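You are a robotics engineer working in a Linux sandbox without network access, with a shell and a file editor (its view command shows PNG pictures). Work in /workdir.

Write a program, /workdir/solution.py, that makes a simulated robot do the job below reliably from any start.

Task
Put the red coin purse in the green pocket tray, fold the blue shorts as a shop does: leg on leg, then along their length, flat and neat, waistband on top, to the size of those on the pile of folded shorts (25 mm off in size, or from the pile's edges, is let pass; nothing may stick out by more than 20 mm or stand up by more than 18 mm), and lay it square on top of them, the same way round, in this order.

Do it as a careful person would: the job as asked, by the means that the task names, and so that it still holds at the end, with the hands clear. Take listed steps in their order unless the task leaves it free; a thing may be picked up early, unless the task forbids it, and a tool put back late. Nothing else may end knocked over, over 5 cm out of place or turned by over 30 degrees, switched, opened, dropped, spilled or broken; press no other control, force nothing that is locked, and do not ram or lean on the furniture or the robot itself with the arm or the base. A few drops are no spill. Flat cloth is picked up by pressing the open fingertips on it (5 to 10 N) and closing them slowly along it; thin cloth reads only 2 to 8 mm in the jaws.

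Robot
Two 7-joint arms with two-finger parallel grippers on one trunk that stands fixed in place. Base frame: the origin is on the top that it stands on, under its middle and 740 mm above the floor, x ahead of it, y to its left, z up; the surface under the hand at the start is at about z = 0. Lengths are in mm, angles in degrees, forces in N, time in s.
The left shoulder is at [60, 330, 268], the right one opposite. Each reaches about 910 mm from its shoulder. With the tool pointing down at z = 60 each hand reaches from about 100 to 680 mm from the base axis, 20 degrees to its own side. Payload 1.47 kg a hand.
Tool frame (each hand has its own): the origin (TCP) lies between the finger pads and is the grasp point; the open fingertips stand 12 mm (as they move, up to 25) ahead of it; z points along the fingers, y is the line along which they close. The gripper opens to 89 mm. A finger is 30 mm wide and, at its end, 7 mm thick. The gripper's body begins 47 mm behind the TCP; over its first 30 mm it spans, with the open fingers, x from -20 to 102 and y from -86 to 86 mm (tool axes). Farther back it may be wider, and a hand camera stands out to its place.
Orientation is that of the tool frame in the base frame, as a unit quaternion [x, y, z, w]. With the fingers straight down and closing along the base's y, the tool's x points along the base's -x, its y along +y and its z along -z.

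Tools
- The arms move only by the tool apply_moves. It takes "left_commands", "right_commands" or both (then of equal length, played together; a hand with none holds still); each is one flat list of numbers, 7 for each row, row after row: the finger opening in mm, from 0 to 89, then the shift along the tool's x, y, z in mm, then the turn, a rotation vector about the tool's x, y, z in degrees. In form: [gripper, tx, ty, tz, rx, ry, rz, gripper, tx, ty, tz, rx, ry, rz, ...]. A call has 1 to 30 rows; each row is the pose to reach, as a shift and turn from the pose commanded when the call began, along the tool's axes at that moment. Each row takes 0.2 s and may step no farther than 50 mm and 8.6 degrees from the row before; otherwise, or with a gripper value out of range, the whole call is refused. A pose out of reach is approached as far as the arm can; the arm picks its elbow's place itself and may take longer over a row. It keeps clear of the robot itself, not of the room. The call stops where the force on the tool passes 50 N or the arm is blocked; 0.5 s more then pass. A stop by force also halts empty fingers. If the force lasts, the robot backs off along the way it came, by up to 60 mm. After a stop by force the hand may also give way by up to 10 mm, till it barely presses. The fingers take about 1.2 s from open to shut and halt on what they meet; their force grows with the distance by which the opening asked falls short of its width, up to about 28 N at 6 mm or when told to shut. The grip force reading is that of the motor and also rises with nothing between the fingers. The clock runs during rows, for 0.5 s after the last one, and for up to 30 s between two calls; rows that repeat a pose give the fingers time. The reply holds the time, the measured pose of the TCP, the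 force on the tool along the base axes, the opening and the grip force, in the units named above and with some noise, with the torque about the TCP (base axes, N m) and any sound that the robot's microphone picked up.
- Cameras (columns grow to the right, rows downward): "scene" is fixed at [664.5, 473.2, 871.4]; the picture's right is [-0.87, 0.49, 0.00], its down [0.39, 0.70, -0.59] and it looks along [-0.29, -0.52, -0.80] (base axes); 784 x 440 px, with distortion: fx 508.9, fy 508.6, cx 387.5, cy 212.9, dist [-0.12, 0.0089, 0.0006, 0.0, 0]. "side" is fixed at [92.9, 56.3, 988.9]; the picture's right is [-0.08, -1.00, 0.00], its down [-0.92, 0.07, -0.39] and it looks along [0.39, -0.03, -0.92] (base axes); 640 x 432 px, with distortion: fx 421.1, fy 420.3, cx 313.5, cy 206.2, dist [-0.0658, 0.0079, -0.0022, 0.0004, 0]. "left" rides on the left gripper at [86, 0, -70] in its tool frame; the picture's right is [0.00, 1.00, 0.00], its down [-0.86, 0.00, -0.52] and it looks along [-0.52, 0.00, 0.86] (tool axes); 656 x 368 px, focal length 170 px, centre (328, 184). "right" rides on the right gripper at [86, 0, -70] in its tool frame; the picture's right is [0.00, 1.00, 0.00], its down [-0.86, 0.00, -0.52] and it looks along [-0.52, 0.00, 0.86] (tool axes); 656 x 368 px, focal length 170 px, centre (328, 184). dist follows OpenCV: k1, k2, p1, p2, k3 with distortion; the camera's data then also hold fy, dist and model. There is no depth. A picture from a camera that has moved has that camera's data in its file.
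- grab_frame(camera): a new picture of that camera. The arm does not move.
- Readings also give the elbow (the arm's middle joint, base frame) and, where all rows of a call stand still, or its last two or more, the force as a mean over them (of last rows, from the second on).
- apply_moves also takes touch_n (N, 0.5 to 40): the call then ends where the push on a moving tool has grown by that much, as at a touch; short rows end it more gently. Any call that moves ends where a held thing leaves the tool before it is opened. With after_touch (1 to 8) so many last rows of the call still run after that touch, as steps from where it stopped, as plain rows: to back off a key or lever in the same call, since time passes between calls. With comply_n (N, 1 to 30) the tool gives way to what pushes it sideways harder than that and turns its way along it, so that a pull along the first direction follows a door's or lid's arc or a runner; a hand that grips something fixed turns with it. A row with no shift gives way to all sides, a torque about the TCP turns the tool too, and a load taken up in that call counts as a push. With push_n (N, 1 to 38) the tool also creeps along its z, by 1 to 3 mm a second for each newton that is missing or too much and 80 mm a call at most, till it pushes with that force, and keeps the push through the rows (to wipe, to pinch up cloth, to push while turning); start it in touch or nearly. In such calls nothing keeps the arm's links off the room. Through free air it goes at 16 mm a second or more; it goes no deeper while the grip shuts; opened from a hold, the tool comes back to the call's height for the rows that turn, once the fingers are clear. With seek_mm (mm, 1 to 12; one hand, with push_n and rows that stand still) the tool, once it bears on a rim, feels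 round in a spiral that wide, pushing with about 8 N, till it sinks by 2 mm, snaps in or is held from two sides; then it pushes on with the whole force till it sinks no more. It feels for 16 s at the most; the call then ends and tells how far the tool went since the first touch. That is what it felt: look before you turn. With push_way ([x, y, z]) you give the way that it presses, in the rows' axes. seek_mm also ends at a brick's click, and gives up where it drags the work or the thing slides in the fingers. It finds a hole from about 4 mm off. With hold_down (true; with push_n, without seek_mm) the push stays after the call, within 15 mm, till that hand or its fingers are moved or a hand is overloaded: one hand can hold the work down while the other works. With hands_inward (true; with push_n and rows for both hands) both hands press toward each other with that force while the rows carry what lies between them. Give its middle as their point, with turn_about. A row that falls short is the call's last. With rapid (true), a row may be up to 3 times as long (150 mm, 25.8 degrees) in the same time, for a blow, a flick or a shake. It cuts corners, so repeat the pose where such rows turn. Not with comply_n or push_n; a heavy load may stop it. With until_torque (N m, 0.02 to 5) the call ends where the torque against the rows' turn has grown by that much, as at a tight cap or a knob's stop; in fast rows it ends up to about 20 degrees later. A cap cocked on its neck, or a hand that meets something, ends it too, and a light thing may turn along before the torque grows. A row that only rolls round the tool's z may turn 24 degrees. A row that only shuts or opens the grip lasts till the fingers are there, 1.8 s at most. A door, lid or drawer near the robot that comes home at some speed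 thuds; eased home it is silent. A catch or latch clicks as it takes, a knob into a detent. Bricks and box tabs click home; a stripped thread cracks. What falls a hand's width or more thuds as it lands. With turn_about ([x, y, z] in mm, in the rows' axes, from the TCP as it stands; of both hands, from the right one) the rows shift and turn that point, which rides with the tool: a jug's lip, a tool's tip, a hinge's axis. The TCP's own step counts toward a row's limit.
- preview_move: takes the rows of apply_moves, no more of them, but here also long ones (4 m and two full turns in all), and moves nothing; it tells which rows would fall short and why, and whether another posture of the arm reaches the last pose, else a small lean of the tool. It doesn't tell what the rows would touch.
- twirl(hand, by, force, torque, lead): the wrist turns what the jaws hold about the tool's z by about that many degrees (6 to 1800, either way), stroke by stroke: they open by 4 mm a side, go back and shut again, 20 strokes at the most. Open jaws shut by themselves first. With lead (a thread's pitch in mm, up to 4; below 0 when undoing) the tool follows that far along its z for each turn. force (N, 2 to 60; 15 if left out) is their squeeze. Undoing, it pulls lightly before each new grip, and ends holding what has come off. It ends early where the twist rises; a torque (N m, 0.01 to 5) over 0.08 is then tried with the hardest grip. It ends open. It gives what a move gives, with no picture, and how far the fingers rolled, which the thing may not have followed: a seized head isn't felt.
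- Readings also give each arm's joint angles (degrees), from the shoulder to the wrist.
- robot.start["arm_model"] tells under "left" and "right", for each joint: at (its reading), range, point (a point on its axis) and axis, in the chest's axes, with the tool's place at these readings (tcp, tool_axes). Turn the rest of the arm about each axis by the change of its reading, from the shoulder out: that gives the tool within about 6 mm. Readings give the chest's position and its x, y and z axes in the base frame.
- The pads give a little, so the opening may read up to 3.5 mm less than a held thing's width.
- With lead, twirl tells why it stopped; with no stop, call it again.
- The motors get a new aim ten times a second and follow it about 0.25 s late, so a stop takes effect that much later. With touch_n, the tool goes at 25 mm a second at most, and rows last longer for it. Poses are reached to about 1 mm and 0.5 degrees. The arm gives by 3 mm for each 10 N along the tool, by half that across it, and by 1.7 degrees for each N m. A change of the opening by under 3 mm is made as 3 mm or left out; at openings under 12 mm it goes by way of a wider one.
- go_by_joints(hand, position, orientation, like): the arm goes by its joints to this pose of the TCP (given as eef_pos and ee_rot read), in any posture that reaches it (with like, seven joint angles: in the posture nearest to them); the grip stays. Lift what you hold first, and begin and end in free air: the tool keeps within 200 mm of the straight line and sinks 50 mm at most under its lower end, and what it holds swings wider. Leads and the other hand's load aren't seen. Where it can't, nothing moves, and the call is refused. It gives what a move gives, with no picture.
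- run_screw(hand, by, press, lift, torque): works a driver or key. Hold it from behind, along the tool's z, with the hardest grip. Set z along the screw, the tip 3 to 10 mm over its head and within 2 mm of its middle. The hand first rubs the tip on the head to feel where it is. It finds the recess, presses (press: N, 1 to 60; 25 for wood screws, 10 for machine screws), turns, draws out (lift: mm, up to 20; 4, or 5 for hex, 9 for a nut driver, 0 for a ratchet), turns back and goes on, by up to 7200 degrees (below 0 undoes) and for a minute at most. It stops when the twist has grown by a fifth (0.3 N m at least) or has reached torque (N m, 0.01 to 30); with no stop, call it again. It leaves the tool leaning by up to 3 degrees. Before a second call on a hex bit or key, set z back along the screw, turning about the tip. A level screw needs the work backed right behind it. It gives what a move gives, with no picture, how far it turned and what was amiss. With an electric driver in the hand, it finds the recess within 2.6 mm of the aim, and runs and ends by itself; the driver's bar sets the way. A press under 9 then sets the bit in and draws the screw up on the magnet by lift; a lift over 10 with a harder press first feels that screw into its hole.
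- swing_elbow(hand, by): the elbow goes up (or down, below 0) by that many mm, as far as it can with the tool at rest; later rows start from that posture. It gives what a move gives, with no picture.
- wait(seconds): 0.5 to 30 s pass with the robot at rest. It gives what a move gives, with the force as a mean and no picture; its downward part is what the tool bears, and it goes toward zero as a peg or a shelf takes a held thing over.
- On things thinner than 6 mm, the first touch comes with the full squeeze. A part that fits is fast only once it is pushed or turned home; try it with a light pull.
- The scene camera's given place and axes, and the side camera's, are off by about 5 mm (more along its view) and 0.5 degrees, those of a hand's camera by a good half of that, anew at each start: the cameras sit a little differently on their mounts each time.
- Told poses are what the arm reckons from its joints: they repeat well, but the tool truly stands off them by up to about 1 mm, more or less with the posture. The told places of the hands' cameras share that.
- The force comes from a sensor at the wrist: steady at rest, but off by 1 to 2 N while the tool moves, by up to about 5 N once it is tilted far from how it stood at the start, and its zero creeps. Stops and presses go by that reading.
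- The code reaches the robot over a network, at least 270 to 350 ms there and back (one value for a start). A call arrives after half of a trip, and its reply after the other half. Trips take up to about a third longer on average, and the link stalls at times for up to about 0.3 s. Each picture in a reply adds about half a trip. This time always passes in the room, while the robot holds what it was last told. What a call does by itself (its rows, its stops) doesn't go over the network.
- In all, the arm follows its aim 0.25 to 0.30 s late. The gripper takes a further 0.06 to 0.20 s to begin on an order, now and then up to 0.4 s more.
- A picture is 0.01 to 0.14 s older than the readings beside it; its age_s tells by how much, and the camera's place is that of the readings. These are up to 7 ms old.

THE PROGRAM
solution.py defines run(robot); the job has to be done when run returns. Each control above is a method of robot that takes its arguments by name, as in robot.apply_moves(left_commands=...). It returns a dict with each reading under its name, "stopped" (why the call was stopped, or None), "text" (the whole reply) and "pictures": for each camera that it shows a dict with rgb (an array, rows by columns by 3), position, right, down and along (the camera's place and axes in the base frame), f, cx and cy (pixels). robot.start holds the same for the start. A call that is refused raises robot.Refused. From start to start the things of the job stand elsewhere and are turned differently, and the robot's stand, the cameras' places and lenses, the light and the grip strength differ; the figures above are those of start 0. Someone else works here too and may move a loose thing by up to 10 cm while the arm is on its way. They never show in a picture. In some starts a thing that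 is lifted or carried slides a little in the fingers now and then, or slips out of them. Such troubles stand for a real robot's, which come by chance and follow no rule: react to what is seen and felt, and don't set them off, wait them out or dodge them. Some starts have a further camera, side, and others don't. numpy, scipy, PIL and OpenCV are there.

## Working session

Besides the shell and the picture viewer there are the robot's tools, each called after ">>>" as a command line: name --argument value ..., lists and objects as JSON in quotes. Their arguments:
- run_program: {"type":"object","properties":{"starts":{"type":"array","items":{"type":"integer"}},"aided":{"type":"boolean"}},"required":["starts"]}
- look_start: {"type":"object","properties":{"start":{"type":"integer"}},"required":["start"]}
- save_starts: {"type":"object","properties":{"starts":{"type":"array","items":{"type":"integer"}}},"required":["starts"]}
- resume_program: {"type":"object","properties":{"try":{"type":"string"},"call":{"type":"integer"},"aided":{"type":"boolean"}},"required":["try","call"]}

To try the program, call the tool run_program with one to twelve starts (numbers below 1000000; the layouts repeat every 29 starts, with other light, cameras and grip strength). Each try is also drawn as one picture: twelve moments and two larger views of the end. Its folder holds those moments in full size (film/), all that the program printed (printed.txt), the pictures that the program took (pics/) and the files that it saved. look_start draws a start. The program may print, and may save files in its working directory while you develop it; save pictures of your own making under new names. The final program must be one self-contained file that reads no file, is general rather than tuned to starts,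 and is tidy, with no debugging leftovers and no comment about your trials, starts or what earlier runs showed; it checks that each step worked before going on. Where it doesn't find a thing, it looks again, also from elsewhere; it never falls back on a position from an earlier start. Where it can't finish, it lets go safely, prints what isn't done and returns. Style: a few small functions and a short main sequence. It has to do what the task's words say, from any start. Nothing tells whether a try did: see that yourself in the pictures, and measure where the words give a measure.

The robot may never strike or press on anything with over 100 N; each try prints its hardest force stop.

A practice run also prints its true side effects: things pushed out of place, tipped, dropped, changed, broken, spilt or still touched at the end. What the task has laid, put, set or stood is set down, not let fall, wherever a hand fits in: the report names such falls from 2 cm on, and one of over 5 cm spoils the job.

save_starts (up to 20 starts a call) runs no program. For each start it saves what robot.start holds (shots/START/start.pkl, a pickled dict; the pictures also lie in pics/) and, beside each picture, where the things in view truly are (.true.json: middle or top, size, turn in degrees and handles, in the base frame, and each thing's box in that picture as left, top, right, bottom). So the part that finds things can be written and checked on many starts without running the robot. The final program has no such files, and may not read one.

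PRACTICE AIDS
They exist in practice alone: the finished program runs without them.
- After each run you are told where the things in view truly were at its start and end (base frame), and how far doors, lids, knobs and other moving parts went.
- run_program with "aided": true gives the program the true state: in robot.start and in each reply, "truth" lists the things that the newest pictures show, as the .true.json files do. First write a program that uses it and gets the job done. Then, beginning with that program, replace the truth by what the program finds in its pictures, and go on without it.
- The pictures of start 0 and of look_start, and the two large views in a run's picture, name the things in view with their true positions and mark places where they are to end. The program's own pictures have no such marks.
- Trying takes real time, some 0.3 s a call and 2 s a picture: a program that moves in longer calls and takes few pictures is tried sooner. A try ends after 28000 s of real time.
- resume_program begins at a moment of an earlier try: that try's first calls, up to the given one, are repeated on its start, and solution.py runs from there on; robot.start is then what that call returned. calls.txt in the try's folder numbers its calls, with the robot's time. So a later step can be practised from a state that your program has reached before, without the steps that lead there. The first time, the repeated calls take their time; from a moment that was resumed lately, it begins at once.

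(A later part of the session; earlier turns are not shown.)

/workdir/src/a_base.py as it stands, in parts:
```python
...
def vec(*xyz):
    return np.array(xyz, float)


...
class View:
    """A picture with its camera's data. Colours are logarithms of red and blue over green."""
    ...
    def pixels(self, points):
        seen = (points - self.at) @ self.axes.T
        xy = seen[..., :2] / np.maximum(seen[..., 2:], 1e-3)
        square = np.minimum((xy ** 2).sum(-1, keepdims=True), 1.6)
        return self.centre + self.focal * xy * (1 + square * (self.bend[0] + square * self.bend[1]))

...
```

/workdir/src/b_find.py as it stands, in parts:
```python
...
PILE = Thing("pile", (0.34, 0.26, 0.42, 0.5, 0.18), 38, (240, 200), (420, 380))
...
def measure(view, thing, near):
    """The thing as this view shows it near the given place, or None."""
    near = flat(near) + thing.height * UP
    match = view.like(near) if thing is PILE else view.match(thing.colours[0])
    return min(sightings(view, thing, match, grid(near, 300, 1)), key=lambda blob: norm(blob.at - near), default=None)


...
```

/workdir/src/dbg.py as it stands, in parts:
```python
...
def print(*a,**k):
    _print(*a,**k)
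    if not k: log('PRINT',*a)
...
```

```bash
cd /workdir/src; cat d_hang.py e_band.py
```

```text
# ---------------------------------------------------------------- hanging cloth

WAIST = 374                # from fingertips at one end of the waistband to its other end
DROP = 360                 # how far down that end hangs


def hang_pose(hand, sense, turn=0):
    """Holds the shorts up in front, turned so far from where the waistband juts toward the other arm."""
    side = SIDE[hand]
    yaw = np.clip(turn / 2, -38, 38)
    return Pose(vec(480, 85 * side, 725), tool(yaw - 28 * side, 55, yaw - turn - 90 * side * sense))


def hang(rig, hand, sense):
    """Lifts the shorts clear of the table, then turns them and brings them to the front."""
    here, side = rig.pose(hand), SIDE[hand]
    bearing, distance = rig.bearing(hand, here.at), max(330, rig.distance(hand, here.at))
    roll = np.clip(wrap(bearing - heading(here.rot.apply([0, 1, 0])) - 90), -150, 150)
    rig.move(hand, Pose(rig.around(hand, bearing, min(distance, 560), 450)), calm=4)
    tops = [[Pose(rig.around(hand, bearing, min(distance, 460) + out, height), tool(bearing, 55, roll))]
            for out, height in ((0, 725), (-30, 700), (20, 660), (-30, 600))]
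    top = rig.travel(hand, tops, [0, 5, 10, 15], False)[0].at
    steps = np.linspace([*top[:2], 725, bearing, roll], [*hang_pose(hand, sense).at, -28 * side, -90 * side * sense], 6)
    rig.move(hand, *[Pose(step[:3], tool(step[3], 55, step[4])) for step in steps], calm=16)


def band_evidence(view, top, tips):
    """For each place, how well the line from the top down to it follows the waistband's light edges."""
    def along(layer, points, blur):
        return cv2.GaussianBlur(np.mean([view.sample(layer, p, 0) for p in points], 0), (0, 0), blur)

    blue = cv2.GaussianBlur(view.match("blue"), (0, 0), 1.2) > 0
    ridge = view.light - np.maximum(np.roll(view.light, 3, 1), np.roll(view.light, -3, 1))
    ridge, air = np.clip(ridge - 0.05, 0, 0.25) * blue * view.sight, ~blue * view.sight * (view.light > 3.4)
    line = np.linspace(top + 0.72 * (tips - top), top + 0.97 * (tips - top), 12)
    beyond = [top + 1.05 * (tips - top), line[-3] + 22 * flat(tips - top) / (norm(flat(tips - top))[..., None] + 1)]
    return np.sqrt(0.002 + along(ridge, line, 4)) - 0.15 * along(air, line, 2) + 0.04 * along(air, beyond, 3)


def side_view(hand, place, aside):
    """A pose from which the hand's camera sees the place at this angle off straight ahead."""
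    rot = tool(-SIDE[hand] * (20 + 0.6 * aside), 88)
    return Pose(place - 275 * toward(-SIDE[hand] * aside) + 100 * UP - rot.apply(CAMERA), rot, OPEN)


def find_tip(rig, hand):
    """The likeliest place of the hanging waistband's free end, seen from several sides, and its evidence."""
    top, asides, evidence = rig.fingertips(OTHER[hand]), range(138, 60, -18), 0
    off = grid(vec(0, 0, 0), 150, 2)
    tips = top + off - np.sqrt(WAIST ** 2 - norm(off) ** 2)[..., None] * UP
    for aside in asides if -SIDE[hand] * heading(top - rig.pose(hand).at) > 100 else reversed(asides):
        rig.move(hand, side_view(hand, top - DROP * UP, aside))
        evidence += band_evidence(rig.picture(hand), top, tips) / len(asides)
    facing = np.degrees(np.arctan2(SIDE[hand] * off[..., 1], -off[..., 0]))
    evidence *= (np.abs(norm(off) - 98) < 48) & (np.abs(facing - 73) < 53)
    return tips.reshape(-1, 3)[evidence.argmax()], evidence.max()


def present_tip(rig, hand, sense, turn):
    """Turns the hanging shorts till this hand can meet the waistband's free end head on."""
    holder, side = OTHER[hand], SIDE[hand]
    for trial, guess in enumerate((55, 110, -50, 0, 55, 20, 0)):
        rig.wait(5)
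        tip, evidence = find_tip(rig, hand)
        yaw = heading(rig.fingertips(holder) - tip)
        log("EST",turn,yaw,float(evidence*1000),spin(UP,-yaw).apply(cloth()[2]-tip)) #dev
        if evidence > 0.135 - 0.008 * trial:
            if 35 < -side * yaw < 88 + 12 * trial:
                return tip, yaw, turn
            guess = turn + 1.3 * wrap(-65 * side - yaw)
        goal = side * sense * np.clip(side * sense * guess, -62, 235)
        rig.move(holder, *[hang_pose(holder, sense, t) for t in np.linspace(turn, goal, 4)], calm=16)
        turn = goal
    raise Trouble("the waistband's free end was not seen")


def take_free_corner(rig, hand, sense):
    """Takes the other end of the waistband of the shorts that hang by one corner, and no other cloth with it."""
    turn = 0
    for depth in (6, -4, 12):
        tip, yaw, turn = present_tip(rig, hand, sense, turn)
        before = Pose(tip - 80 * toward(yaw) + 16 * UP, tool(yaw, 65), 76)
        rig.move(hand, Pose(tip - 140 * toward((yaw + heading(tip - rig.pose(hand).at)) / 2)), before)
        rig.move(hand, Pose(before.at + (80 + depth) * toward(yaw)), step=30)
        rig.move(hand, Pose(grip=SHUT))
        rel(rig,'GRIP',hand,2) #dev
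        if holds(rig, hand) and rig.opening(hand) < 5.5:
            return
        rig.move(hand, Pose(grip=76))
        rig.move(hand, before)
    raise Trouble("the second corner of the waistband could not be taken")


# ---------------------------------------------------------------- leg on leg

SPOT = vec(238, 4, 0)      # bare table between the arms
INSET = 40                 # from the waistband's edge to the right hand's pinch
SPAN = 168                 # along the waistband, from its middle to a hand at its end


def lay_band(rig, yaw, rolls):
    """Lays the shorts down, hems first, so that the stretched waistband comes to lie on the free spot."""
    def spread(ahead, height, lean, half=SPAN):
        return {hand: Pose(SPOT + spin(UP, yaw).apply([ahead, half * side, height]),
                           tool(yaw + (lean - 110) * side, lean, rolls[hand])) for hand, side in SIDE.items()}

    rig.move_both([spread(240, 580, 45, 155), spread(310, 540, 50, 160)], step=35, calm=6)
    rig.move_both([spread(250, 330, 30), spread(40, 60, 0), spread(0, 34, 0)], step=30, calm=3)
    rig.move_both([dict.fromkeys(HANDS, Pose(grip=40)), spread(3, 40, 0, 186), spread(8, 130, 0, 186)])


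def smooth_out(rig, yaw, tray):
    """Strokes one leg outward, away from the tray: a ruck next to the centre seam would skew the fold."""
    def beside(hand, ahead, out, height):
        return Pose(SPOT + spin(UP, yaw).apply([ahead, out * SIDE[hand], height]))

    hand = "left" if norm(beside("left", 140, 170, 0).at - tray.at) > 125 else "right"
    rig.move(hand, beside(hand, 140, 170, 130), beside(hand, 140, 170, 85))
    if rig.move(hand, beside(hand, 140, 170, 20), step=5, touch_n=2):
        rig.move(hand, beside(hand, 110, 250, rig.pose(hand).at[2]), step=15)
    rig.move(hand, Pose(flat(rig.pose(hand).at) + 150 * UP))


def band_middle(view, yaw):
    """Where the centre seam meets the edge of the lying waistband, and the heading of the legs."""
    for outline in cloth_outline(view, grid(SPOT + 6 * UP, 330, 1)):
        off = spin(UP, -yaw).apply(outline - SPOT)
        near = outline[(off[:, 0] < 60) & (np.abs(off[:, 1]) < 100)]
        if len(near) > 150:
            middle, along, _ = edge(near)
            along *= np.sign(along[1])
            inward = np.cross(along, UP)
            rim = outline[(outline - middle) @ inward < 40]
            middle = flat(rim[np.abs(rim @ along - ((rim @ along).max() + (rim @ along).min()) / 2).argmin()])
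            light = view.sample(view.light, grid(middle + 85 * inward + 8 * UP, 35, 1, inward, along))[10:60]
            groove = np.clip(np.minimum(light[:, :-10], light[:, 10:]) - light[:, 5:-5], 0, 0.12)
            seam = ndimage.gaussian_filter1d(groove.mean(0), 3)
            log('SEAM',float(seam.max()*100),seam.argmax()-30,np.ptp(rim @ along)) #dev
            if np.ptp(rim @ along) > 2 * SPAN:
                return middle + (seam.argmax() - 30) * along, heading(inward)
    raise Trouble("the waistband does not lie straight")


def take_middle(rig, yaw):
    """Pinches the middle of the lying waistband, which folds leg on leg when it is lifted."""
    rig.move_both([{"right": Pose(SPOT + vec(-10, 25, 180), tool(yaw - 5, 8), 60),
                    "left": Pose(vec(400, 250, 260), tool(-40, 30), OPEN)}])
    middle, yaw = band_middle(rig.picture("right"), yaw)
    log('BAND',middle,yaw,spin(UP,-yaw).apply(cloth()[2:]-middle)) #dev
    pose = pinch_pose(middle + INSET * toward(yaw) + 14 * UP, tool(yaw + 1), 86)
    rig.move("right", pose._replace(at=pose.at + 40 * UP), pose)
    pic(rig,'pin','right') #dev
    pinch(rig, "right")
    if not holds(rig, "right", 3):
        raise Trouble("the middle of the waistband could not be taken")


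def join_ends(rig):
    """Hangs the shorts by the waistband's middle and runs the left hand down both its halves to their ends."""
    def fork(back, below, grip=None):
        return Pose(top.at + top.rot.apply([-back, 0, below]), tool(-95, 54), grip)

    top = Pose(vec(430, -60, 610), tool(-95, -22))
    rig.travel("left", [[fork(back, 60), fork(140, 110), fork(40, SPAN)] for back in (220, 180)])
    rig.move("right", Pose(SPOT + vec(60, -15, 170)), Pose(vec(380, -20, 400), tool(-30)), top, calm=6)
    rig.move("left", fork(140, 110, OPEN))
    rig.wait(3)
    pic(rig,'tent','left'); log('TENT',top.rot.inv().apply(cloth()[2:]-top.at),rig.opening('right')) #dev
    rig.move("left", fork(39, 110), fork(39, 110, 18), Pose())
    rig.move("left", fork(42, SPAN - 4), Pose(grip=SHUT), step=10)
    if not (holds(rig, "left", 3) and holds(rig, "right", 3)):
        raise Trouble("the ends of the waistband could not be joined")
```

```bash
cd /workdir/src; cat b_find.py c_corner.py; cat xh.py dbg.py ed.py; cat v; cat ../dev/e21.py | head -60; cat x22.py x21.py
```

```text
Thing = namedtuple("Thing", "name colours height least most")   # bounds of length and width
PURSE = Thing("purse", ("red",), 17, (60, 32), (125, 85))
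TRAY = Thing("tray", ("green",), 19, (110, 80), (200, 160))
HEAP = Thing("shorts", ("blue",), 30, (150, 100), (800, 700))
PILE = Thing("pile", (0.34, 0.26, 0.42, 0.5, 0.18), 38, (240, 200), (420, 380))


def sightings(view, thing, match, points):
    return [b for b in blobs(view, match, points) if (b.size > thing.least).all() and (b.size < thing.most).all()]


def locate(views, thing):
    """The rough place on which most views agree, or None."""
    table, best, place = grid(vec(350, 0, thing.height), 900, 4), 0.5, None
    for view, colour in product(views, thing.colours):
        for blob in sightings(view, thing, view.match(colour), table):
            patch = grid(blob.at, blob.size[1] / 4, 4)
            votes = sum(((v.sample(v.sight, patch) > 0.5) * ((v.sample(v.match(colour), patch) > 0) - 0.3)).mean()
                        for v in views) + 0.2 * blob.whole
            if votes > best and blob.at[0] > -50:
                best, place = votes, blob.at
    return place


def search(rig, thing):
    """Looks over the table from the parked hands, turning them further each time."""
    for yaw in (10, 45, -15):
        for hand in HANDS:
            rig.park(hand, yaw)
        place = locate([rig.picture(camera) for camera in rig.robot.start["pictures"]], thing)
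        if place is not None:
            return place
    raise Trouble(f"the {thing.name} could not be found")


def measure(view, thing, near):
    """The thing as this view shows it near the given place, or None."""
    near = flat(near) + thing.height * UP
    match = view.like(near) if thing is PILE else view.match(thing.colours[0])
    return min(sightings(view, thing, match, grid(near, 300, 1)), key=lambda blob: norm(blob.at - near), default=None)


def inspect(rig, hand, thing, near, height):
    """Measures the thing from right above it; returns the measure and the view."""
    for _ in range(4):
        view = rig.look(hand, near, height)
        blob = measure(view, thing, near)
        if blob and blob.whole and norm(flat(blob.at - near)) < 0.25 * height:
            return blob, view
        near, height = blob.at if blob else search(rig, thing), height + 30
    raise Trouble(f"the {thing.name} could not be measured")


def edge(points):
    """Middle, direction and waviness of the line through these points."""
    middle = points.mean(0)
    _, spread, axes = np.linalg.svd(points - middle, full_matrices=False)
    return middle, axes[0] * np.sign(axes[0] @ (points[-1] - points[0])), spread[1] / np.sqrt(len(points))


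class Pile:
    """The pile's own frame: from its middle, x points away from the waistband, y to the left and z up from its top."""

    def __init__(self, blob):
        def hollow(yaw):      # the waist is narrower than the legs, which leaves one corner empty
            off = spin(UP, -yaw).apply(blob.outline - blob.at)
            return norm(off - [off[:, 0].min(), off[:, 1].max(), 0]).min()

        self.at, self.yaw = blob.at, max(wrap(blob.yaw + np.arange(0, 360, 90)), key=hollow)
        x, y, _ = self.local(blob.outline).T
        far, right = (x > x.max() - 20) & (np.abs(y) < 100), (y < y.min() + 20) & (np.abs(x) < 110)
        self.yaw += np.degrees(np.polyfit(x[right], y[right], 1)[0] - np.polyfit(y[far], x[far], 1)[0]) / 2
        off = self.local(blob.outline)
        self.at, self.size = self.place(*(off.max(0) + off.min(0)) / 2), np.ptp(off, axis=0)

    def place(self, x, y, z):
        return self.at + spin(UP, self.yaw).apply([x, y, z])

    def local(self, points):
        return spin(UP, -self.yaw).apply(points - self.at)


# ---------------------------------------------------------------- purse

def grip_ways(rig, hand, purse, tray):
    """Ways over purse and tray that close across the purse and lay it along the tray."""
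    ways, costs = [], []
    for yaw, end, lean in product(purse.yaw + vec(0, 180), tray.yaw + np.arange(0, 360, 90), (0, 10, 20, -12)):
        if abs(wrap(end - yaw)) < 100:
            rot = spin(toward(rig.bearing(hand, purse.at) + 90), lean) * tool(yaw)
            ways.append([Pose(flat(at) + height * UP, turned) for at, turned in
                         ((purse.at, rot), (tray.at, spin(UP, end - yaw) * rot)) for height in (130, 26 + abs(lean) / 3)])
            costs.append(abs(wrap(end - yaw)) / 30 + abs(wrap(end - tray.yaw, 180)) / 15 + 2 * abs(lean))
    return ways, costs


def pick_purse(rig, hand, purse, tray):
    """Takes the purse, following it if it has moved; returns the way on to the tray."""
    for _ in range(3):
        way = rig.travel(hand, *grip_ways(rig, hand, purse, tray))
        seen = measure(rig.picture(hand), PURSE, purse.at)
        if seen and seen.whole and norm(seen.at - purse.at) < 28 and abs(wrap(seen.yaw - purse.yaw, 180)) < 12:
            grip_at = way[1].at + 0.8 * (seen.at - purse.at)
            rig.move(hand, Pose(grip_at + 25 * UP, grip=82))
            if not rig.move(hand, Pose(grip_at), step=5, touch_n=6) or rig.pose(hand).at[2] < grip_at[2] + 5:
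                rig.move(hand, Pose(grip=SHUT))
                if 0.7 * purse.size[1] < rig.opening(hand) < 1.2 * purse.size[1]:
                    return way
            rig.move(hand, Pose(grip=OPEN), way[0])
        purse = inspect(rig, hand, PURSE, seen.at if seen else purse.at, 260)[0]
    raise Trouble("the purse could not be taken")


def lies_in(blob, tray, slack=0):
    off = spin(UP, -tray.yaw).apply(blob.outline - tray.at)
    return (np.abs(off[:, :2]) < tray.size / 2 + slack).all()


def carry_purse(rig, hand, tray, rot):
    """Carries the purse just above the tray's rim; if the tray has moved, it goes back to where it lay."""
    lifted = Pose(rig.pose(hand).at + 36 * UP, rig.pose(hand).rot)
    rig.move(hand, lifted, step=15)
    blocked = rig.move(hand, Pose(flat(tray.at) + lifted.at * UP, rot), step=20, touch_n=8)
    view = rig.picture(hand)
    seen = blobs(view, view.match("green"), grid(tray.at, 130, 1))
    if blocked or not seen or not lies_in(seen[0], tray, 16):
        rig.move(hand, lifted, step=20)


def stow_purse(rig, purse_at, tray_at):
    """Puts the purse in the tray and looks that it lies there; returns the tray."""
    hand = min(HANDS, key=lambda h: sum(abs(rig.distance(h, at) - 430) ** 3 for at in (purse_at, tray_at)))
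    rig.park(OTHER[hand])
    for _ in range(6):
        tray, view = inspect(rig, hand, TRAY, tray_at, 280)
        purse, tray_at = measure(view, PURSE, tray.at), tray.at
        if purse and lies_in(purse, tray):
            return tray
        try:
            purse = inspect(rig, hand, PURSE, purse.at if purse else purse_at, 260)[0]
            carry_purse(rig, hand, tray, pick_purse(rig, hand, purse, tray)[2].rot)
        except Trouble as trouble:
            print("Trying the purse again:", trouble)
        set_down(rig, hand)
    raise Trouble("the purse does not lie in the tray")


def set_down(rig, hand):
    """Lowers what the hand holds till it touches, lets go and rises."""
    def at_height(height, grip=None):
        return Pose(flat(rig.pose(hand).at) + height * UP, grip=grip)

    rig.wait(0.5)
    if rig.grips[hand] == SHUT and rig.opening(hand) > 1.5:
        rig.move(hand, at_height(20), step=4, touch_n=3)
    rig.move(hand, Pose(grip=min(OPEN, rig.opening(hand) + 16)))
    rig.move(hand, at_height(110), at_height(170, OPEN))


# ---------------------------------------------------------------- finding the waist

Corner = namedtuple("Corner", "at before after flaw")   # its two edges as unit vectors


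def meeting(lines):
    """The point nearest to lines given as point and direction, and its distance from each."""
    across = [np.eye(3) - np.outer(way, way) / (way @ way) for _, way in lines]
    at = np.linalg.lstsq(sum(across), sum(m @ p for m, (p, _) in zip(across, lines)), rcond=None)[0]
    return at, np.array([norm(m @ (at - p)) for m, (p, _) in zip(across, lines)])


def corners(outline, arm):
    """Corners that jut from an outline; flaw is least for sharp square ones with straight edges."""
    outline = ndimage.gaussian_filter1d(outline, 1.5, axis=0, mode="wrap")
    run = np.cumsum(norm(outline - np.roll(outline, 1, 0)))
    line = np.stack([np.interp(np.arange(run[-1]), run, c, period=run[-1]) for c in outline.T], 1)
    inside = np.cross(line - line[0], np.roll(line, -1, 0) - line[0]).sum(0)
    into, out = line - np.roll(line, arm // 2, 0), np.roll(line, -(arm // 2), 0) - line
    bend = np.degrees(np.arctan2(np.cross(into, out) @ inside / (norm(inside) + 1e-9), (into * out).sum(1)))
    found = []
    for i in np.flatnonzero((bend > 35) & (bend == ndimage.maximum_filter1d(bend, arm, mode="wrap"))):
        a, b = (edge(line[(i + way * np.arange(4, arm)) % len(line)]) for way in (-1, 1))
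        blunt = norm(meeting([a[:2], b[:2]])[0] - line[i])
        angle = np.degrees(np.arccos(np.clip(a[1] @ b[1], -1, 1)))
        found.append(Corner(line[i], a[1], b[1], blunt + 2 * (a[2] + b[2]) + abs(angle - 92) / 8))
    return sorted(found, key=lambda corner: corner.flaw)


def cloth_outline(view, points):
    """The outline of the shorts on a grid, in a list that is empty if they don't show."""
    return outlines(view.shows(view.match("blue"), points), points)[:1]


def lying_corners(view, near):
    return [corner for outline in cloth_outline(view, grid(flat(near) + 10 * UP, 400, 1))
            for corner in corners(outline, 28) if view.covers(corner.at, 7)]


def free_run(view, corner, along, across):
    """How far the edge 'along' of a lying corner runs before other cloth crosses it."""
    beside = corner + np.arange(120)[:, None, None] * along - np.arange(6, 14)[:, None] * across
    return np.append((view.sample(view.match("blue"), beside) > 0).mean(1) > 0.5, True).argmax()


def pinch_pose(place, rot, gap):
    """The pose in which the lowest part of the fingertips meets this place."""
    return Pose(place - rot.apply([-15 * np.clip(5 * rot.apply([1, 0, 0])[2], -1, 1), 0, TIP]), rot, gap)


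def pinch(rig, hand):
    """Presses the open fingertips on the cloth just below them and closes them along it."""
    rig.move(hand, Pose(rig.pose(hand).at - 30 * UP), step=5, touch_n=4)
    rig.move(hand, Pose(), Pose(grip=rig.grips[hand] / 2), Pose(grip=SHUT), push_n=7)


def holds(rig, hand, layers=1):
    return rig.grips[hand] == SHUT and rig.opening(hand) > 0.3 + 1.1 * layers


def stroke_ways(corner, seam, band, trial):
    """Ways on which one fingertip strokes inward over a corner, so that its side seam rolls out to the edge."""
    inward = np.cross(seam, UP) * np.sign(np.cross(seam, UP) @ band)
    ways, costs = [], []
    for turn, tilt in product((0, 22, -22, 40, -40), (44, 30, 15, 0, -15, -28, -42)[trial:]):
        rot = tool(heading(seam) + turn, tilt, 180 * (tilt < 0))
        finger = rot.apply([0, 0.5, 0]) * np.sign(rot.apply([0, 1, 0]) @ inward)
        ways.append([pinch_pose(flat(corner) + 11 * seam + reach * inward - gap * finger + height * UP, rot, gap)
                     for reach, height, gap in ((20, 110, 16), (-14, 50, 16), (-14, 14, 16), (10, 13, 40), (46, 10, 44))])
        costs.append(abs(turn) / 2 + (44 - tilt) / 3)
    return ways, costs


def pick_corner(rig, hand, corner, ways, costs):
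    """Pinches up a waist corner by its side seam, if it still lies there."""
    rig.move(hand, Pose(grip=16))
    above, near, *stroke = rig.travel(hand, ways, costs)
    rig.move(hand, Pose(grip=80))
    if not any(norm(c.at - corner) < 15 for c in lying_corners(rig.picture(hand), corner)):
        return False
    rig.move(hand, above, Pose(), Pose(), near, Pose())
    rig.move(hand, stroke[0], Pose(), *stroke[1:], step=5)
    pinch(rig, hand)
    rig.move(hand, Pose(stroke[-1].at + 50 * UP), Pose(), calm=3)
    if not holds(rig, hand):
        rig.move(hand, Pose(stroke[1].at), Pose(grip=40), Pose(), Pose(above.at), Pose(grip=OPEN), step=20)
    return holds(rig, hand)


def lift_shorts(rig, heap_at):
    """Takes the shorts from their heap by a waist corner; returns the hand and which way round it holds them."""
    hand = min(HANDS, key=lambda h: rig.distance(h, heap_at) + 100 * SIDE[h])
    rig.park(OTHER[hand])
    for trial in range(4):
        heap, view = inspect(rig, hand, HEAP, heap_at, 380)
        heap_at, rough = heap.at, lying_corners(view, heap.at)[0]
        view = rig.look(hand, rough.at, 270)
        corner = min(lying_corners(view, rough.at), key=lambda c: c.flaw + norm(c.at - rough.at) / 20)
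        band, seam = min((corner.before, corner.after), (corner.after, corner.before),
                         key=lambda edges: free_run(view, corner.at, *edges))
        ways, costs = stroke_ways(corner.at, seam, band, trial)
        try:
            if norm(corner.at - rough.at) < 25 and pick_corner(rig, hand, corner.at, ways, costs):
                return hand, np.sign(rig.pose(hand).rot.apply([1, 0, 0]) @ seam)
        except Trouble as trouble:
            print("Trying the corner again:", trouble)
            set_down(rig, hand)
    raise Trouble("no corner of the shorts could be taken")


def held(C,A,droop,pl,pr,w=164,tw=0):
    v=toward(A+90); b=spin(toward(A),-droop).apply(v)
    Rr=spin(v,-pr)*tool(A-90,-min(90-droop,62)); Rl=spin(b,-pl)*tool(A-90,max(droop-10,0),tw)
    return {'right':Pose(C,Rr),'left':Pose(C+w*b+Rl.apply(35*UP),Rl)}
def rel(rig,tag,h,k):
    p=rig.pose(h); c=cloth(); log(tag,p.rot.inv().apply(c[k]-p.at),rig.opening(h),'CW2',int(norm(c[4]-c[2])),'CW3',int(norm(c[4]-c[3])))
def result(rig,pile,tag='END'):
    t=TRUTH['blue shorts']; b=pile.local(np.array(t['corners']))
    log(tag,pile.local(cloth()),'box',b.min(0)[:2],b.max(0)[:2],'top',t['top_z'])
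def truepile():
    t=TRUTH['folded beige shorts']; p=Pile.__new__(Pile); p.at=flat(vec(*t['centre']))+38*UP; p.yaw=wrap(t['yaw']-90); p.size=vec(274,304,0); p.at=p.place(0,-3,0); return p
def rezip(rig):
    r=rig.pose('right'); top=r.at; yaw=heading(r.rot.apply([1,0,0]))
    fork=lambda ahead,below,grip=None: Pose(top+spin(UP,yaw).apply([ahead,0,-below]),tool(yaw,76),grip)
    rig.move("left", fork(-39, 120), fork(-39, 120, grip=18), Pose()); rig.move("left", fork(-42, SPAN-4), Pose(grip=SHUT), step=10)
def dofold(rig,pile):
    pic(rig,'zip','left'); p=rig.pose('left'); log('WTOOL',rig.robot.n,p.rot.inv().apply(cloth()[2:]-p.at),rig.opening('left'))
    st=[hold_band(rig,DEPTH,*s) for s in fold_stages(pile,'left',LACK)]; shake_out(rig); rig.move_both(st[:1],calm=8); rig.raise_elbows(); rig.wait(2)
    pic(rig,'hang','scene'); result(rig,pile,'HANG')
    rig.move_both(st[1:4],step=25,calm=3); rig.raise_elbows(); pic(rig,'turn','scene'); result(rig,pile,'TURN')
    rig.move_both(st[4:],step=25); release(rig); log('N',rig.robot.n)


def profile(rig,pile):
    for a in (0,80):
        rots=[tool(pile.yaw+a+d,t,180) for d in(0,20,-20) for t in(75,60)]
        try: rig.travel('right',[[Pose(pile.at+30*UP-235*toward(heading(r.apply(UP)))-r.apply(CAMERA),r)] for r in rots],[0,1,5,6,5,6],False); pic(rig,'prof','right')
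        except Trouble: pass
def finish(rig,pile):
    rig.park('left'); rig.robot.tag='top'; rig.look('right',pile.at,330); pic(rig,'end','scene'); result(rig,pile)
def air(rig,pile,droop=15,pitch=105,d=(0,0,0),hold=None):
    m,e,_=upright(pile,-75,15,105,90); c=pile.place(*((m+e)/2+d)); h=spin(toward(pile.yaw),-droop).apply((hold or HOLD)/2*toward(pile.yaw+80))
    return hold_band(rig,DEPTH,c-h,c+h,pitch)
def state(rig,pile,tag):
    rig.wait(1.5); pic(rig,'hang','scene'); c=pile.local(cloth()); b=pile.local(np.array(TRUTH['blue shorts']['corners']))
    log('ST',tag,c[:2]-c[4],'gap',int(norm(c[0]-c[1])),'w',int(np.ptp(b[:,1])),'CW',norm(c[2:4]-c[4]),rig.opening('left'),rig.opening('right'))
def shake(rig,pile,d,n=4,**k):
    st=[air(rig,pile,d=s*vec(*d),**k) for s in [1,-1]*n+[0]]
    rig.state=rig.robot.apply_moves(rapid=True,**{k:v for h in HANDS for k,v in rig.rows(h,[s[h] for s in st]).items()})
def band(rig,x,y,z,yaw,droop,pitch=105,hold=None):
    m=vec(x,y,z); return hold_band(rig,DEPTH,m,m+spin(toward(yaw),-droop).apply((hold or HOLD)*toward(yaw+90)),pitch)
def state2(rig,tag,w=1):
    rig.wait(w); pic(rig,'hang','scene'); c=cloth(); y=heading(c[2]+c[3]-2*c[4])-90; L=lambda p:spin(UP,-y).apply(p-c[4]); b=L(np.array(TRUTH['blue shorts']['corners']))
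    log('ST',tag,L(c[:2]),'gap',int(norm(c[0]-c[1])),'v',vec(b[:,1].min(),b[:,1].max()),'CW',norm(c[2:4]-c[4]),rig.opening('left'),rig.opening('right'))
def devpile(x,y,yaw):
    p=Pile.__new__(Pile); p.at=vec(x,y,38); p.yaw=yaw; p.size=vec(274,304,0); return p

# ================= development only =================
import json as _json, time as _time, traceback as _tb
_T0=_time.time(); TRUTH={}; RIG=[None]
def log(*a):
    f=lambda x: np.round(x).astype(int).tolist() if isinstance(x,np.ndarray) else round(x,2) if isinstance(x,float) else x
    with open('log.txt','a') as o: print(*[f(x) for x in a],file=o)
def cloth():
    t=TRUTH.get('blue shorts'); return np.array(t['own_corners']+[t['neck']]) if t else np.zeros((5,3))
class Spy:
    def __init__(s,r):
        s.r=r; s.start=dict(r.start); s.Refused=r.Refused; s.last=r.start; s.n=0; s.np=0; s.tag=''
        if 'arm_model' not in s.start: s.start['arm_model']=ARM_MODEL
        for t in r.start.get('truth') or []: TRUTH[t['name']]=t
    def __getattr__(s,name):
        def call(**kw):
            who=[f.name for f in _tb.extract_stack()[:-1] if f.name not in('move','move_both','<listcomp>','picture','travel','wait','pic')][-1]
            s.n+=1
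            try: L=getattr(s.r,name)(**kw)
            except s.Refused as e:
                log(f'#{s.n} {who} REFUSED',str(e)[:80],kw.get('hand'),np.array(kw.get('position',[])),np.array(kw.get('like',[]))); raise
            for t in L.get('truth') or []: TRUTH[t['name']]=t
            I=lambda v:' '.join('%.0f'%x for x in v)
            if name=='grab_frame':
                t=TRUTH.get('blue shorts')
                with open('piclog.txt','a') as f: print(_json.dumps({'cam':kw['camera'],'tag':s.tag or who,'truth':t,**{k:s.last[k] for h in HANDS for k in(h+'_eef_pos',h+'_ee_rot',h+'_opening')}}),file=f)
                log(f'#{s.n}   pic{s.np}',kw['camera'],s.tag or who,*((str(cloth().astype(int).tolist()).replace(', ',','),t['top_z']) if t else ())); s.np+=1; s.tag=''
            elif 'left_eef_pos' in L:
                s.last=L; hs=[h for h in HANDS if h+'_commands' in kw or kw.get('hand')==h]
                log(f"#{s.n} [{_time.time()-_T0:.0f}s t={L['time']:.0f}] {who}{'*' if name=='go_by_joints' else ''}",*[f"{h[0].upper()}({I(L[h+'_eef_pos'])}) o={L[h+'_opening']} F({I(L[h+'_ft_force'])}) q({I(L[h+'_joint angles'])})" for h in hs],(L['stopped'] or '')[:100])
                x=[l[:150] for l in L['text'].split('\n') if l and not l.startswith(('left_','right_','chest','time','stopped in','stops so')) and 'allow a turn' not in l]
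                if x: log('      !',x)
            return L
        return call
def pic(rig,tag,*cams):
    for c in cams:
        try: rig.robot.tag=tag; v=rig.picture(c)
        except rig.robot.Refused: v=None
    return v
def resume(robot):
    rig=Rig(robot)
    for h in HANDS: rig.grips[h]=0 if rig.opening(h)<12 else min(89,rig.opening(h))
    return rig
def variant(robot,n):
    return int(abs(robot.start['pictures']['scene']['position']).sum()*10+.5)%n
_run=run; _print=print
def print(*a,**k):
    _print(*a,**k)
    if not k: log('PRINT',*a)
def run(robot):
    try: _run(Spy(robot))
    except Exception as e: log('CRASH',_tb.format_exc()[-700:])
ARM_MODEL={'left': {'at': [60.6, -20.62, -21.25, 114.76, -7.37, 84.55, -138.79], 'range': [[-175.0, 175.0], [-116.0, 118.0], [-175.0, 175.0], [-3.0, 181.0], [-175.0, 175.0], [-95.0, 178.0], [-175.0, 175.0]], 'point': [[60.0, 330.0, 0.0], [60.0, 330.0, 0.0], [9.4, 419.9, 274.3], [48.4, 389.3, 291.5], [316.6, 167.0, 335.8], [316.6, 167.0, 335.8], [373.8, 116.8, 238.9]], 'axis': [[0.0, 0.0, -1.0], [0.8712, 0.4909, 0.0], [0.1729, -0.3068, -0.9359], [0.6454, 0.7531, -0.1277], [-0.748, 0.657, 0.0939], [0.6599, 0.7513, 0.0001], [-0.0008, 0.0006, 1.0]], 'slides': [False, False, False, False, False, False, False], 'tcp': [373.9, 116.7, 89.1], 'tool_axes': [[-1.0, 0.0015, -0.0008], [0.0015, 1.0, -0.0006], [0.0008, -0.0006, -1.0]]}, 'right': {'at': [62.43, -34.53, -24.76, 123.76, -13.71, 88.27, -137.92], 'range': [[-175.0, 175.0], [-116.0, 118.0], [-175.0, 175.0], [-3.0, 181.0], [-175.0, 175.0], [-95.0, 178.0], [-175.0, 175.0]], 'point': [[60.0, -330.0, 0.0], [60.0, -330.0, 0.0], [-16.9, -477.2, 241.4], [20.8, -452.6, 268.4], [289.0, -235.5, 333.5], [289.0, -235.5, 333.5], [345.5, -184.5, 236.5]], 'axis': [[0.0, 0.0, 1.0], [-0.8865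, 0.4628, 0.0], [-0.2623, -0.5025, 0.8238], [-0.6453, 0.7261, 0.2374], [0.7423, 0.6694, -0.0298], [-0.6697, 0.7426, 0.0005], [0.0, 0.0007, -1.0]], 'slides': [False, False, False, False, False, False, False], 'tcp': [345.5, -184.4, 86.7], 'tool_axes': [[-1.0, 0.0005, 0.0], [0.0005, 1.0, 0.0007], [0.0, 0.0007, -1.0]]}}
KEYS={0: [676, -215], 1: [295, -381], 2: [325, -497], 3: [416, -709], 4: [415, -639], 5: [639, -218], 6: [297, -616], 7: [347, -622], 8: [322, -496], 9: [264, -629], 10: [365, -608], 11: [321, -632], 12: [375, -540], 13: [437, -523], 14: [681, -211], 15: [295, -666], 16: [772, 303], 17: [262, -485], 18: [671, -210], 19: [270, -654], 20: [304, -615], 21: [380, -654], 22: [312, -611], 23: [691, -207], 24: [296, -627], 25: [425, -581], 26: [291, -549], 27: [97, -579], 28: [401, -558]}
def layout():
    c=TRUTH['blue shorts']['centre']
    return min(KEYS,key=lambda k:np.hypot(KEYS[k][0]-c[0],KEYS[k][1]-c[1]))
def sub(f,a,b):
    p='/workdir/src/'+f; s=open(p).read(); assert s.count(a)==1,(f,s.count(a),a); open(p,'w').write(s.replace(a,b))
def put(f,name,text):
    """replace the top-level def/class of that name"""
    import re
    p='/workdir/src/'+f; s=open(p).read(); m=re.search(r'^(def|class) '+name+r'\b.*?(?=^\S|\Z)',s,re.S|re.M); assert m,name
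    open(p,'w').write(s[:m.start()]+(text.strip('\n')+'\n\n\n' if text else '')+s[m.end():])
#!/bin/bash
# v 'A,B=1,2' experiment.py
cd /workdir/src; (echo "$1"; cat $2) > /tmp/xv.py; ./mk /tmp/xv.py
def run(robot):
    b=Bot(robot)
    P=lambda x,y,z:O+u*x+v*y+UP*z
    def look():
        b.do('right',[(b.pose('right')[0]*[1,1,0]+UP*150,None),eye(P(60,-110,170),P(20,110,0))]); b.pic('right'); see(b); rel(b)
    way(b,low(-188,32)); release(b)
    b.joints('right',*eye(P(60,-110,190),P(20,110,0))); look()
    R=tool(A+90,0)
    pinch(b,'right',P(72,130,0),R,60,70)
    p=b.pose('right')[0]
    b.do('right',[(p+UP*8,),(p+UP*8+u*52,),(p+UP*4+u*52,),(None,None,40),(p+UP*60+u*58,)],step=10); look()
    W=[]
    for x,y,a in[(112,y,0) for y in(25,50,125,150,205,230)]+[(112-k*.95,250-k*.3,107) for k in(25,50,125,150,200)]:
        W+=[(P(x,y,75),tool(A+a,0),44),(P(x,y,31),),(None,),(P(x,y,75),)]
    b.do('right',W)
    look()
def top(rig,pile,tag):
    pic(rig,'st','scene'); result(rig,pile,'ST '+str(tag))
def run(robot):
    rig=resume(robot); pile=devpile(*PL); stages,short=plan_fold(rig,pile); rig.raise_elbows(); rig.wait(2)
    rig.move_both(stages[1:4], step=25, calm=3); rig.raise_elbows(); rig.move_both(stages[4:], step=25); release(rig,pile,short); top(rig,pile,0)
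    rig.park('right'); rot=tool(pile.yaw,25); P=lambda x,y,z:pinch_pose(pile.place(x,y,z),rot,22)
    rig.travel('left',[[P(110,0,120)]]); rig.move('left',P(110,0,100))
    for x,z,ys in PATS:
        rig.move('left',*[P(x,y,h) for y in ys for h in(60,60,z+8,z,z,z,z,60)][:-1],step=35); f=rig.state['left_ft_force'][2]
        rig.move('left',P(x,ys[-1],70)); top(rig,pile,(x,z,f))
    rig.park('left'); rig.wait(10); profile(rig,pile); top(rig,pile,'end')
def st3(rig,tag,w=2):
    rig.wait(w); pic(rig,'c',*CAMS); c=cloth(); p=rig.pose('right')
    log('ST',tag,'len',norm(c[:2]-c[[3,2]]),'gap',int(norm(c[0]-c[1])),p.rot.inv().apply(c[2:]-p.at),rig.opening('left'),rig.opening('right'))
def run(robot):
    rig=resume(robot); pile=truepile(); top=vec(*TOP); rot=tool(YAW,TILT,180)
    def fork(ahead,below,aside=0,grip=None): return Pose(top+rot.apply([ahead,-aside,below]),rot*tool(0).inv()*tool(0,76),grip)
    rig.travel('left',[[fork(-200,60,a),fork(-140,120),fork(-32,170)] for a in (0,60,150)])
    rig.move('right',Pose(vec(300,-10,170)),*([Pose(vec(380,-20,400),tool(150,0,180))] if top[2]>450 else []),Pose(top,rot),calm=6)
    rig.move('left',fork(-140,110)); st3(rig,'hang',3)
    rig.move("left", fork(-39, 110), fork(-39, 110, grip=18), Pose()); st3(rig,'fork',.5)
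    rig.move("left", fork(-42, SPAN - 4), Pose(grip=SHUT), step=10); st3(rig,'zip',.5)
    lift_band(rig); st3(rig,'lift',.5)
    stages,short=plan_fold(rig,pile); rig.move_both(stages[:1], calm=8); st3(rig,'end'); result(rig,pile,'ST')
```

```bash
cd /workdir/dev; cat g.sh; ./g.sh 136 "^(EST|PICK|ASK|LOW|PILE)" 90 | cut -c1-110
```

```text
#!/bin/bash
# g.sh run pattern
for d in /workdir/runs/$1_*; do echo "== ${d##*start}"; grep -h -E "${2:-XXX}|Trouble:|Error|REFUSED|PRINT" $d/log.txt | sed -E 's/ \[[0-9]+s t=[0-9]+\]//; s/, /,/g' | cut -c1-${3:-200}; done
== 117
PRINT Trying the corner again: a hand could not reach its place
PICK right -1.0
EST 0 -125.54 74.77 [42,97,8]
EST 55.0 -56.43 85.2 [60,92,15]
EST 62.0 -52.17 88.56 [59,95,17]
EST -50.0 -28.73 78.48 [183,-35,-5]
EST 0.0 -125.59 76.36 [30,87,5]
EST 55.0 -51.36 82.43 [57,90,14]
EST 20.0 -65.54 78.13 [73,90,9]
PRINT Not done: fold the shorts and lay them on the pile (the waistband's free end was not
== 118
PICK right -1.0
EST 0 -102.87 154.78 [-14,2,4]
EST 49.23 -64.9 199.25 [-8,12,5]
PILE [598,-147,38] -40.22 [271,301,0] 0
ASK 12 -31.18
ASK -2.03 -34.23
ASK -12.0 -37.29
LOW 4.52
== 120
PICK right 1.0
EST 0 -43.68 173.87 [-5,22,-2]
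PILE [664,-284,38] -41.49 [269,299,0] 0
ASK 12 7.4
LOW 7.32
== 122
PICK right 1.0
EST 0 -65.17 170.88 [6,29,-2]
PILE [586,-310,38] -43.47 [277,307,0] 0
ASK 12 -12.25
ASK 6.49 -16.53
ASK -0.95 -16.53
LOW 2.62
== 126
PICK right 1.0
EST 0 -44.33 181.4 [-3,23,0]
PILE [630,-241,38] -44.07 [267,299,0] 0
ASK 12 18.3
ASK 20.23 15.47
ASK 25.0 19.73
LOW 5.62
PRINT Not done: fold the shorts and lay them on the pile (the shorts' edges are off those 
== 128
PICK right 1.0
EST 0 -64.31 182.98 [-11,22,0]
PILE [664,-207,38] -41.81 [273,300,0] 0
ASK 12 -19.0
ASK 3.45 -20.49
ASK -5.77 -26.45
LOW -1.38
== 129
PICK right 1.0
EST 0 -41.15 169.88 [1,24,-2]
PILE [661,-226,38] -75.49 [313,304,0] 0
ASK 12 -31.07
ASK -1.98 -36.38
ASK -12.0 -42.19
LOW -1.78
PRINT Not done: fold the shorts and lay them on the pile (stopped in row 4 (right hand): t
== 132
PICK left 1.0
EST 0 77.63 112.12 [33,82,-3]
EST 55.0 74.99 105.26 [-4,2,7]
EST 62.0 81.86 106.83 [-5,10,8]
EST -50.0 55.44 110.22 [48,87,-10]
EST 0.0 82.82 111.39 [42,93,-1]
PRINT Not done: fold the shorts and lay them on the pile (the ends of the waistband could 
== 133
PICK right -1.0
EST 0 -31.96 101.09 [91,80,5]
EST 55.0 -108.07 119.94 [-2,1,8]
EST 62.0 -86.17 149.62 [-11,4,10]
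PILE [517,-139,38] -42.91 [272,301,0] 0
ASK 12 0.95
LOW 3.72
== 137
PICK right 1.0
EST 0 -57.18 176.23 [-3,15,-2]
PILE [654,-358,38] -41.82 [272,304,0] 0
ASK 12 -11.19
ASK 6.96 -15.51
ASK -0.02 -21.31
PRINT Not done: fold the shorts and lay them on the pile (a hand could not reach its place
== 141
PICK right 1.0
EST 0 -36.86 161.55 [2,20,-1]
PILE [695,-254,38] -43.6 [272,299,0] 0
ASK 12 -33.87
ASK -3.24 -35.31
ASK -12.0 -35.52
LOW 5.92
== 143
PRINT Trying the corner again: a hand could not reach its place
PICK right -1.0
EST 0 -105.58 88.53 [17,81,5]
EST 55.0 -125.36 149.69 [0,7,5]
EST 62.0 -126.02 162.93 [-13,1,9]
EST 62.0 -125.8 164.64 [-9,-1,7]
EST 62.0 -124.94 164.47 [-7,2,8]
PILE [500,-513,38] -91.32 [275,306,0] 30
PRINT Not done: fold the shorts and lay them on the pile (a hand could not reach its place
```

```bash
cd /workdir/runs; ls -d *start129 *start13 *start100; grep -h "^PILE" *start129/log.txt *start100/log.txt; grep -n -E "inspect|look" 136_start129/log.txt | cut -c1-120 | head -20; ls 136_start129/pics | head -30; grep -h -E "^(END|HANG|TURN)" 136_start129/log.txt
```

```text
040_start13
056_start13
057_start13
058_start13
124_start100
136_start129
PILE [661, -226, 38] -75.49 [313, 304, 0] 0
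2:#2 [9s t=9] look* R(426 -91 201) o=89.0 F(-1 0 0) q(23 -18 11 148 6 27 -4) 
3:#3   pic0 right look [[461,-562,1],[547,-464,1],[472,-391,6],[349,-478,2],[476,-455,1]] 115.0
4:#4 [11s t=12] look* R(362 -289 179) o=89.0 F(-1 0 0) q(-2 -51 13 172 18 36 -12) 
5:#5   pic1 right look [[461,-562,1],[547,-464,1],[472,-391,6],[349,-478,2],[476,-455,1]] 115.0
18:#19 [45s t=42] look* R(426 -82 201) o=89.0 F(-1 1 0) q(24 -17 10 148 6 26 -4) 
19:#20   pic4 right look [[461,-562,1],[547,-464,1],[472,-391,6],[349,-478,2],[476,-455,1]] 115.0
20:#21 [47s t=46] look* R(590 -227 320) o=89.0 F(-1 0 0) q(11 -5 0 116 -0 47 0) 
21:#22   pic5 right look [[461,-562,1],[547,-464,1],[472,-391,6],[349,-478,2],[476,-455,1]] 115.0
22:#23 [49s t=48] look* R(610 -235 349) o=89.0 F(-1 0 0) q(10 -2 -0 107 -0 52 0) 
23:#24   pic6 right look [[461,-562,1],[547,-464,1],[472,-391,6],[349,-478,2],[476,-455,1]] 115.0
24:#25 [52s t=51] look* R(396 -486 313) o=89.0 F(-1 0 0) q(-44 -41 15 145 15 53 -12) 
25:#26   pic7 right look [[461,-562,1],[547,-464,1],[472,-391,6],[349,-478,2],[476,-455,1]] 115.0
26:#27 [55s t=54] look* R(322 -424 183) o=89.0 F(0 0 0) q(-25 -50 20 168 -6 50 66) 
27:#28   pic8 right look [[461,-562,1],[547,-464,1],[472,-391,6],[349,-478,2],[476,-455,1]] 115.0
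000_left.json
000_left.png
000_right.json
000_right.png
000_scene.json
000_scene.png
000_side.json
000_side.png
004_right.json
004_right.png
007_right.json
007_right.png
010_right.json
010_right.png
018_right.json
018_right.png
025_right.json
025_right.png
028_right.json
028_right.png
030_right.json
030_right.png
033_right.json
033_right.png
035_right.json
035_right.png
041_right.json
041_right.png
060_left.json
060_left.png
HANG [[-66, 78, 55], [5, 159, 73], [-72, 168, 512], [-60, 173, 501], [-92, 11, 560]] box [-72, -100] [8, 195] top 598.0
HANG [[-74, 68, 54], [-3, 150, 71], [-80, 165, 509], [-67, 170, 498], [-99, 9, 559]] box [-80, -105] [1, 189] top 598.0
HANG [[-83, 54, 54], [-13, 136, 67], [-88, 162, 506], [-76, 167, 495], [-106, 7, 560]] box [-88, -109] [4, 179] top 600.0
TURN [[-61, 62, 16], [4, 145, 13], [48, 25, 304], [57, 35, 292], [92, -139, 311]] box [-19, -143] [149, 156] top 352.0
```

```bash
cd /workdir; cat > dev/pl.py <<'E'
import sys,json,glob,numpy as np,cv2
src=''.join(open(f'/workdir/src/{f}.py').read() for f in('a_base','b_find','c_corner'))
exec(src)
def load(p):
    d=json.load(open(p+'.json')); d['rgb']=cv2.imread(p+'.png')[...,::-1].copy(); return View(d,89)
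if __name__=='__main__':
    out=[]
    near=vec(*eval(sys.argv[2]))
    for n in sys.argv[3:]:
        v=load(f'runs/{sys.argv[1]}/pics/{n}'); b=measure(v,PILE,near); im=v.rgb[...,::-1].copy()
        if b:
            print(b.at.round(),b.size.round(),b.whole); near=b.at
            cv2.polylines(im,[v.pixels(b.outline).astype(np.int32)],True,(0,0,255),1)
        out.append(im)
    cv2.imwrite('dev/a.png',np.hstack(out))
E
python3 dev/pl.py 136_start129 '620,-230,38' 028_right 030_right
```

```text
[ 662. -228.   38.] [302. 286.] False
[ 661. -224.   38.] [314. 303.] True
```

View /workdir/dev/a.png

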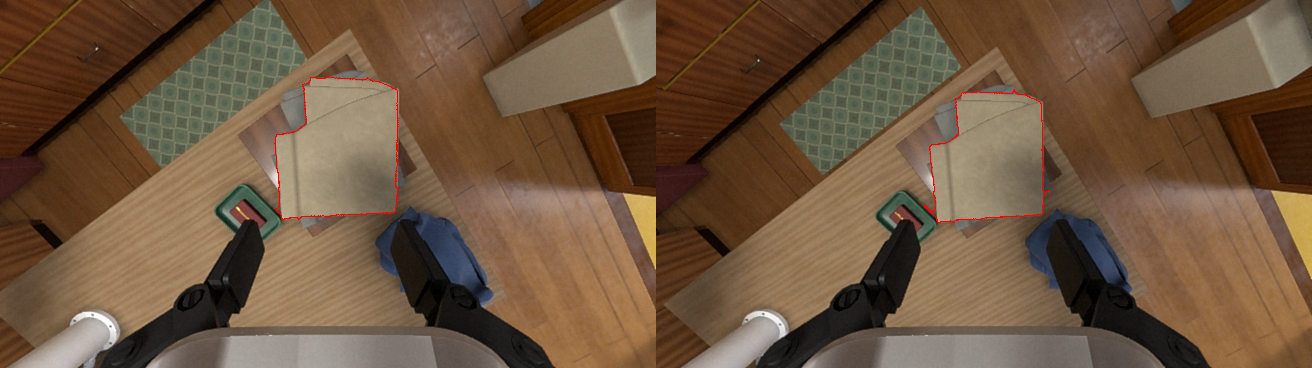

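```bash
cd /workdir; ls shots | tr '\n' ' '; ls runs/136_start129; python3 - <<'E'
import json,glob
for s in range(29):
    for f in glob.glob(f'/workdir/shots/{s}/pics/*scene*.true.json'):
        d=json.load(open(f)); d=d if isinstance(d,list) else d.get('things',d)
        for t in d:
            if 'beige' in t['name']: print(s,{k:v for k,v in t.items() if k in('centre','yaw','size','top_z')})
E
grep -h "^PILE" runs/12[0-9]_*/log.txt runs/13*/log.txt | awk '{print $6,$7}' | tr '\n' ' '
```

```text
0 1 10 11 12 13 14 15 16 17 18 19 2 20 21 22 23 24 25 26 27 28 3 4 5 6 7 8 9 calls.txt
film
film.png
log.txt
piclog.txt
pics
printed.txt
solution.py
0 {'centre': [619.0, 225.0, 30.0], 'size': [317.0, 278.0, 16.0], 'yaw': 91.0}
1 {'centre': [517.0, -83.0, 30.0], 'size': [317.0, 278.0, 16.0], 'yaw': 44.0}
2 {'centre': [599.0, -144.0, 30.0], 'size': [317.0, 278.0, 16.0], 'yaw': 50.0}
3 {'centre': [655.0, -358.0, 30.0], 'size': [317.0, 278.0, 16.0], 'yaw': 43.0}
4 {'centre': [664.0, -282.0, 30.0], 'size': [317.0, 278.0, 16.0], 'yaw': 49.0}
5 {'centre': [619.0, 233.0, 30.0], 'size': [317.0, 278.0, 16.0], 'yaw': 90.0}
6 {'centre': [582.0, -308.0, 30.0], 'size': [317.0, 278.0, 16.0], 'yaw': 47.0}
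7 {'centre': [586.0, -278.0, 30.0], 'size': [317.0, 278.0, 16.0], 'yaw': 45.0}
8 {'centre': [635.0, -178.0, 30.0], 'size': [317.0, 278.0, 16.0], 'yaw': 45.0}
10 {'centre': [632.0, -239.0, 30.0], 'size': [317.0, 278.0, 16.0], 'yaw': 47.0}
11 {'centre': [580.0, -292.0, 30.0], 'size': [317.0, 278.0, 16.0], 'yaw': 49.0}
12 {'centre': [666.0, -202.0, 30.0], 'size': [317.0, 278.0, 16.0], 'yaw': 48.0}
13 {'centre': [655.0, -219.0, 30.0], 'size': [317.0, 278.0, 16.0], 'yaw': 46.0}
14 {'centre': [617.0, 209.0, 30.0], 'size': [317.0, 278.0, 16.0], 'yaw': 91.0}
15 {'centre': [562.0, -313.0, 30.0], 'size': [317.0, 278.0, 16.0], 'yaw': 45.0}
16 {'centre': [422.0, 592.0, 30.0], 'size': [317.0, 278.0, 16.0], 'yaw': 139.0}
17 {'centre': [519.0, -139.0, 30.0], 'size': [317.0, 278.0, 16.0], 'yaw': 48.0}
18 {'centre': [625.0, 218.0, 30.0], 'size': [317.0, 278.0, 16.0], 'yaw': 92.0}
19 {'centre': [571.0, -310.0, 30.0], 'size': [317.0, 278.0, 16.0], 'yaw': 46.0}
20 {'centre': [596.0, -276.0, 30.0], 'size': [317.0, 278.0, 16.0], 'yaw': 43.0}
21 {'centre': [653.0, -359.0, 30.0], 'size': [317.0, 278.0, 16.0], 'yaw': 49.0}
23 {'centre': [617.0, 227.0, 30.0], 'size': [317.0, 278.0, 16.0], 'yaw': 92.0}
24 {'centre': [600.0, -291.0, 30.0], 'size': [317.0, 278.0, 16.0], 'yaw': 48.0}
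26 {'centre': [582.0, -220.0, 30.0], 'size': [317.0, 278.0, 16.0], 'yaw': 46.0}
27 {'centre': [502.0, -516.0, 30.0], 'size': [317.0, 278.0, 16.0], 'yaw': -1.0}
28 {'centre': [636.0, -254.0, 30.0], 'size': [317.0, 278.0, 16.0], 'yaw': 47.0}
[271, 302, [268, 296, [267, 299, [270, 300, [270, 300, [277, 306, [266, 295, [274, 306, [271, 300, [271, 298, [272, 300, [271, 301, [269, 299, [277, 307, [267, 299, [273, 300, [313, 304, [272, 301, [272, 304, [272, 299, [275, 306, 
```

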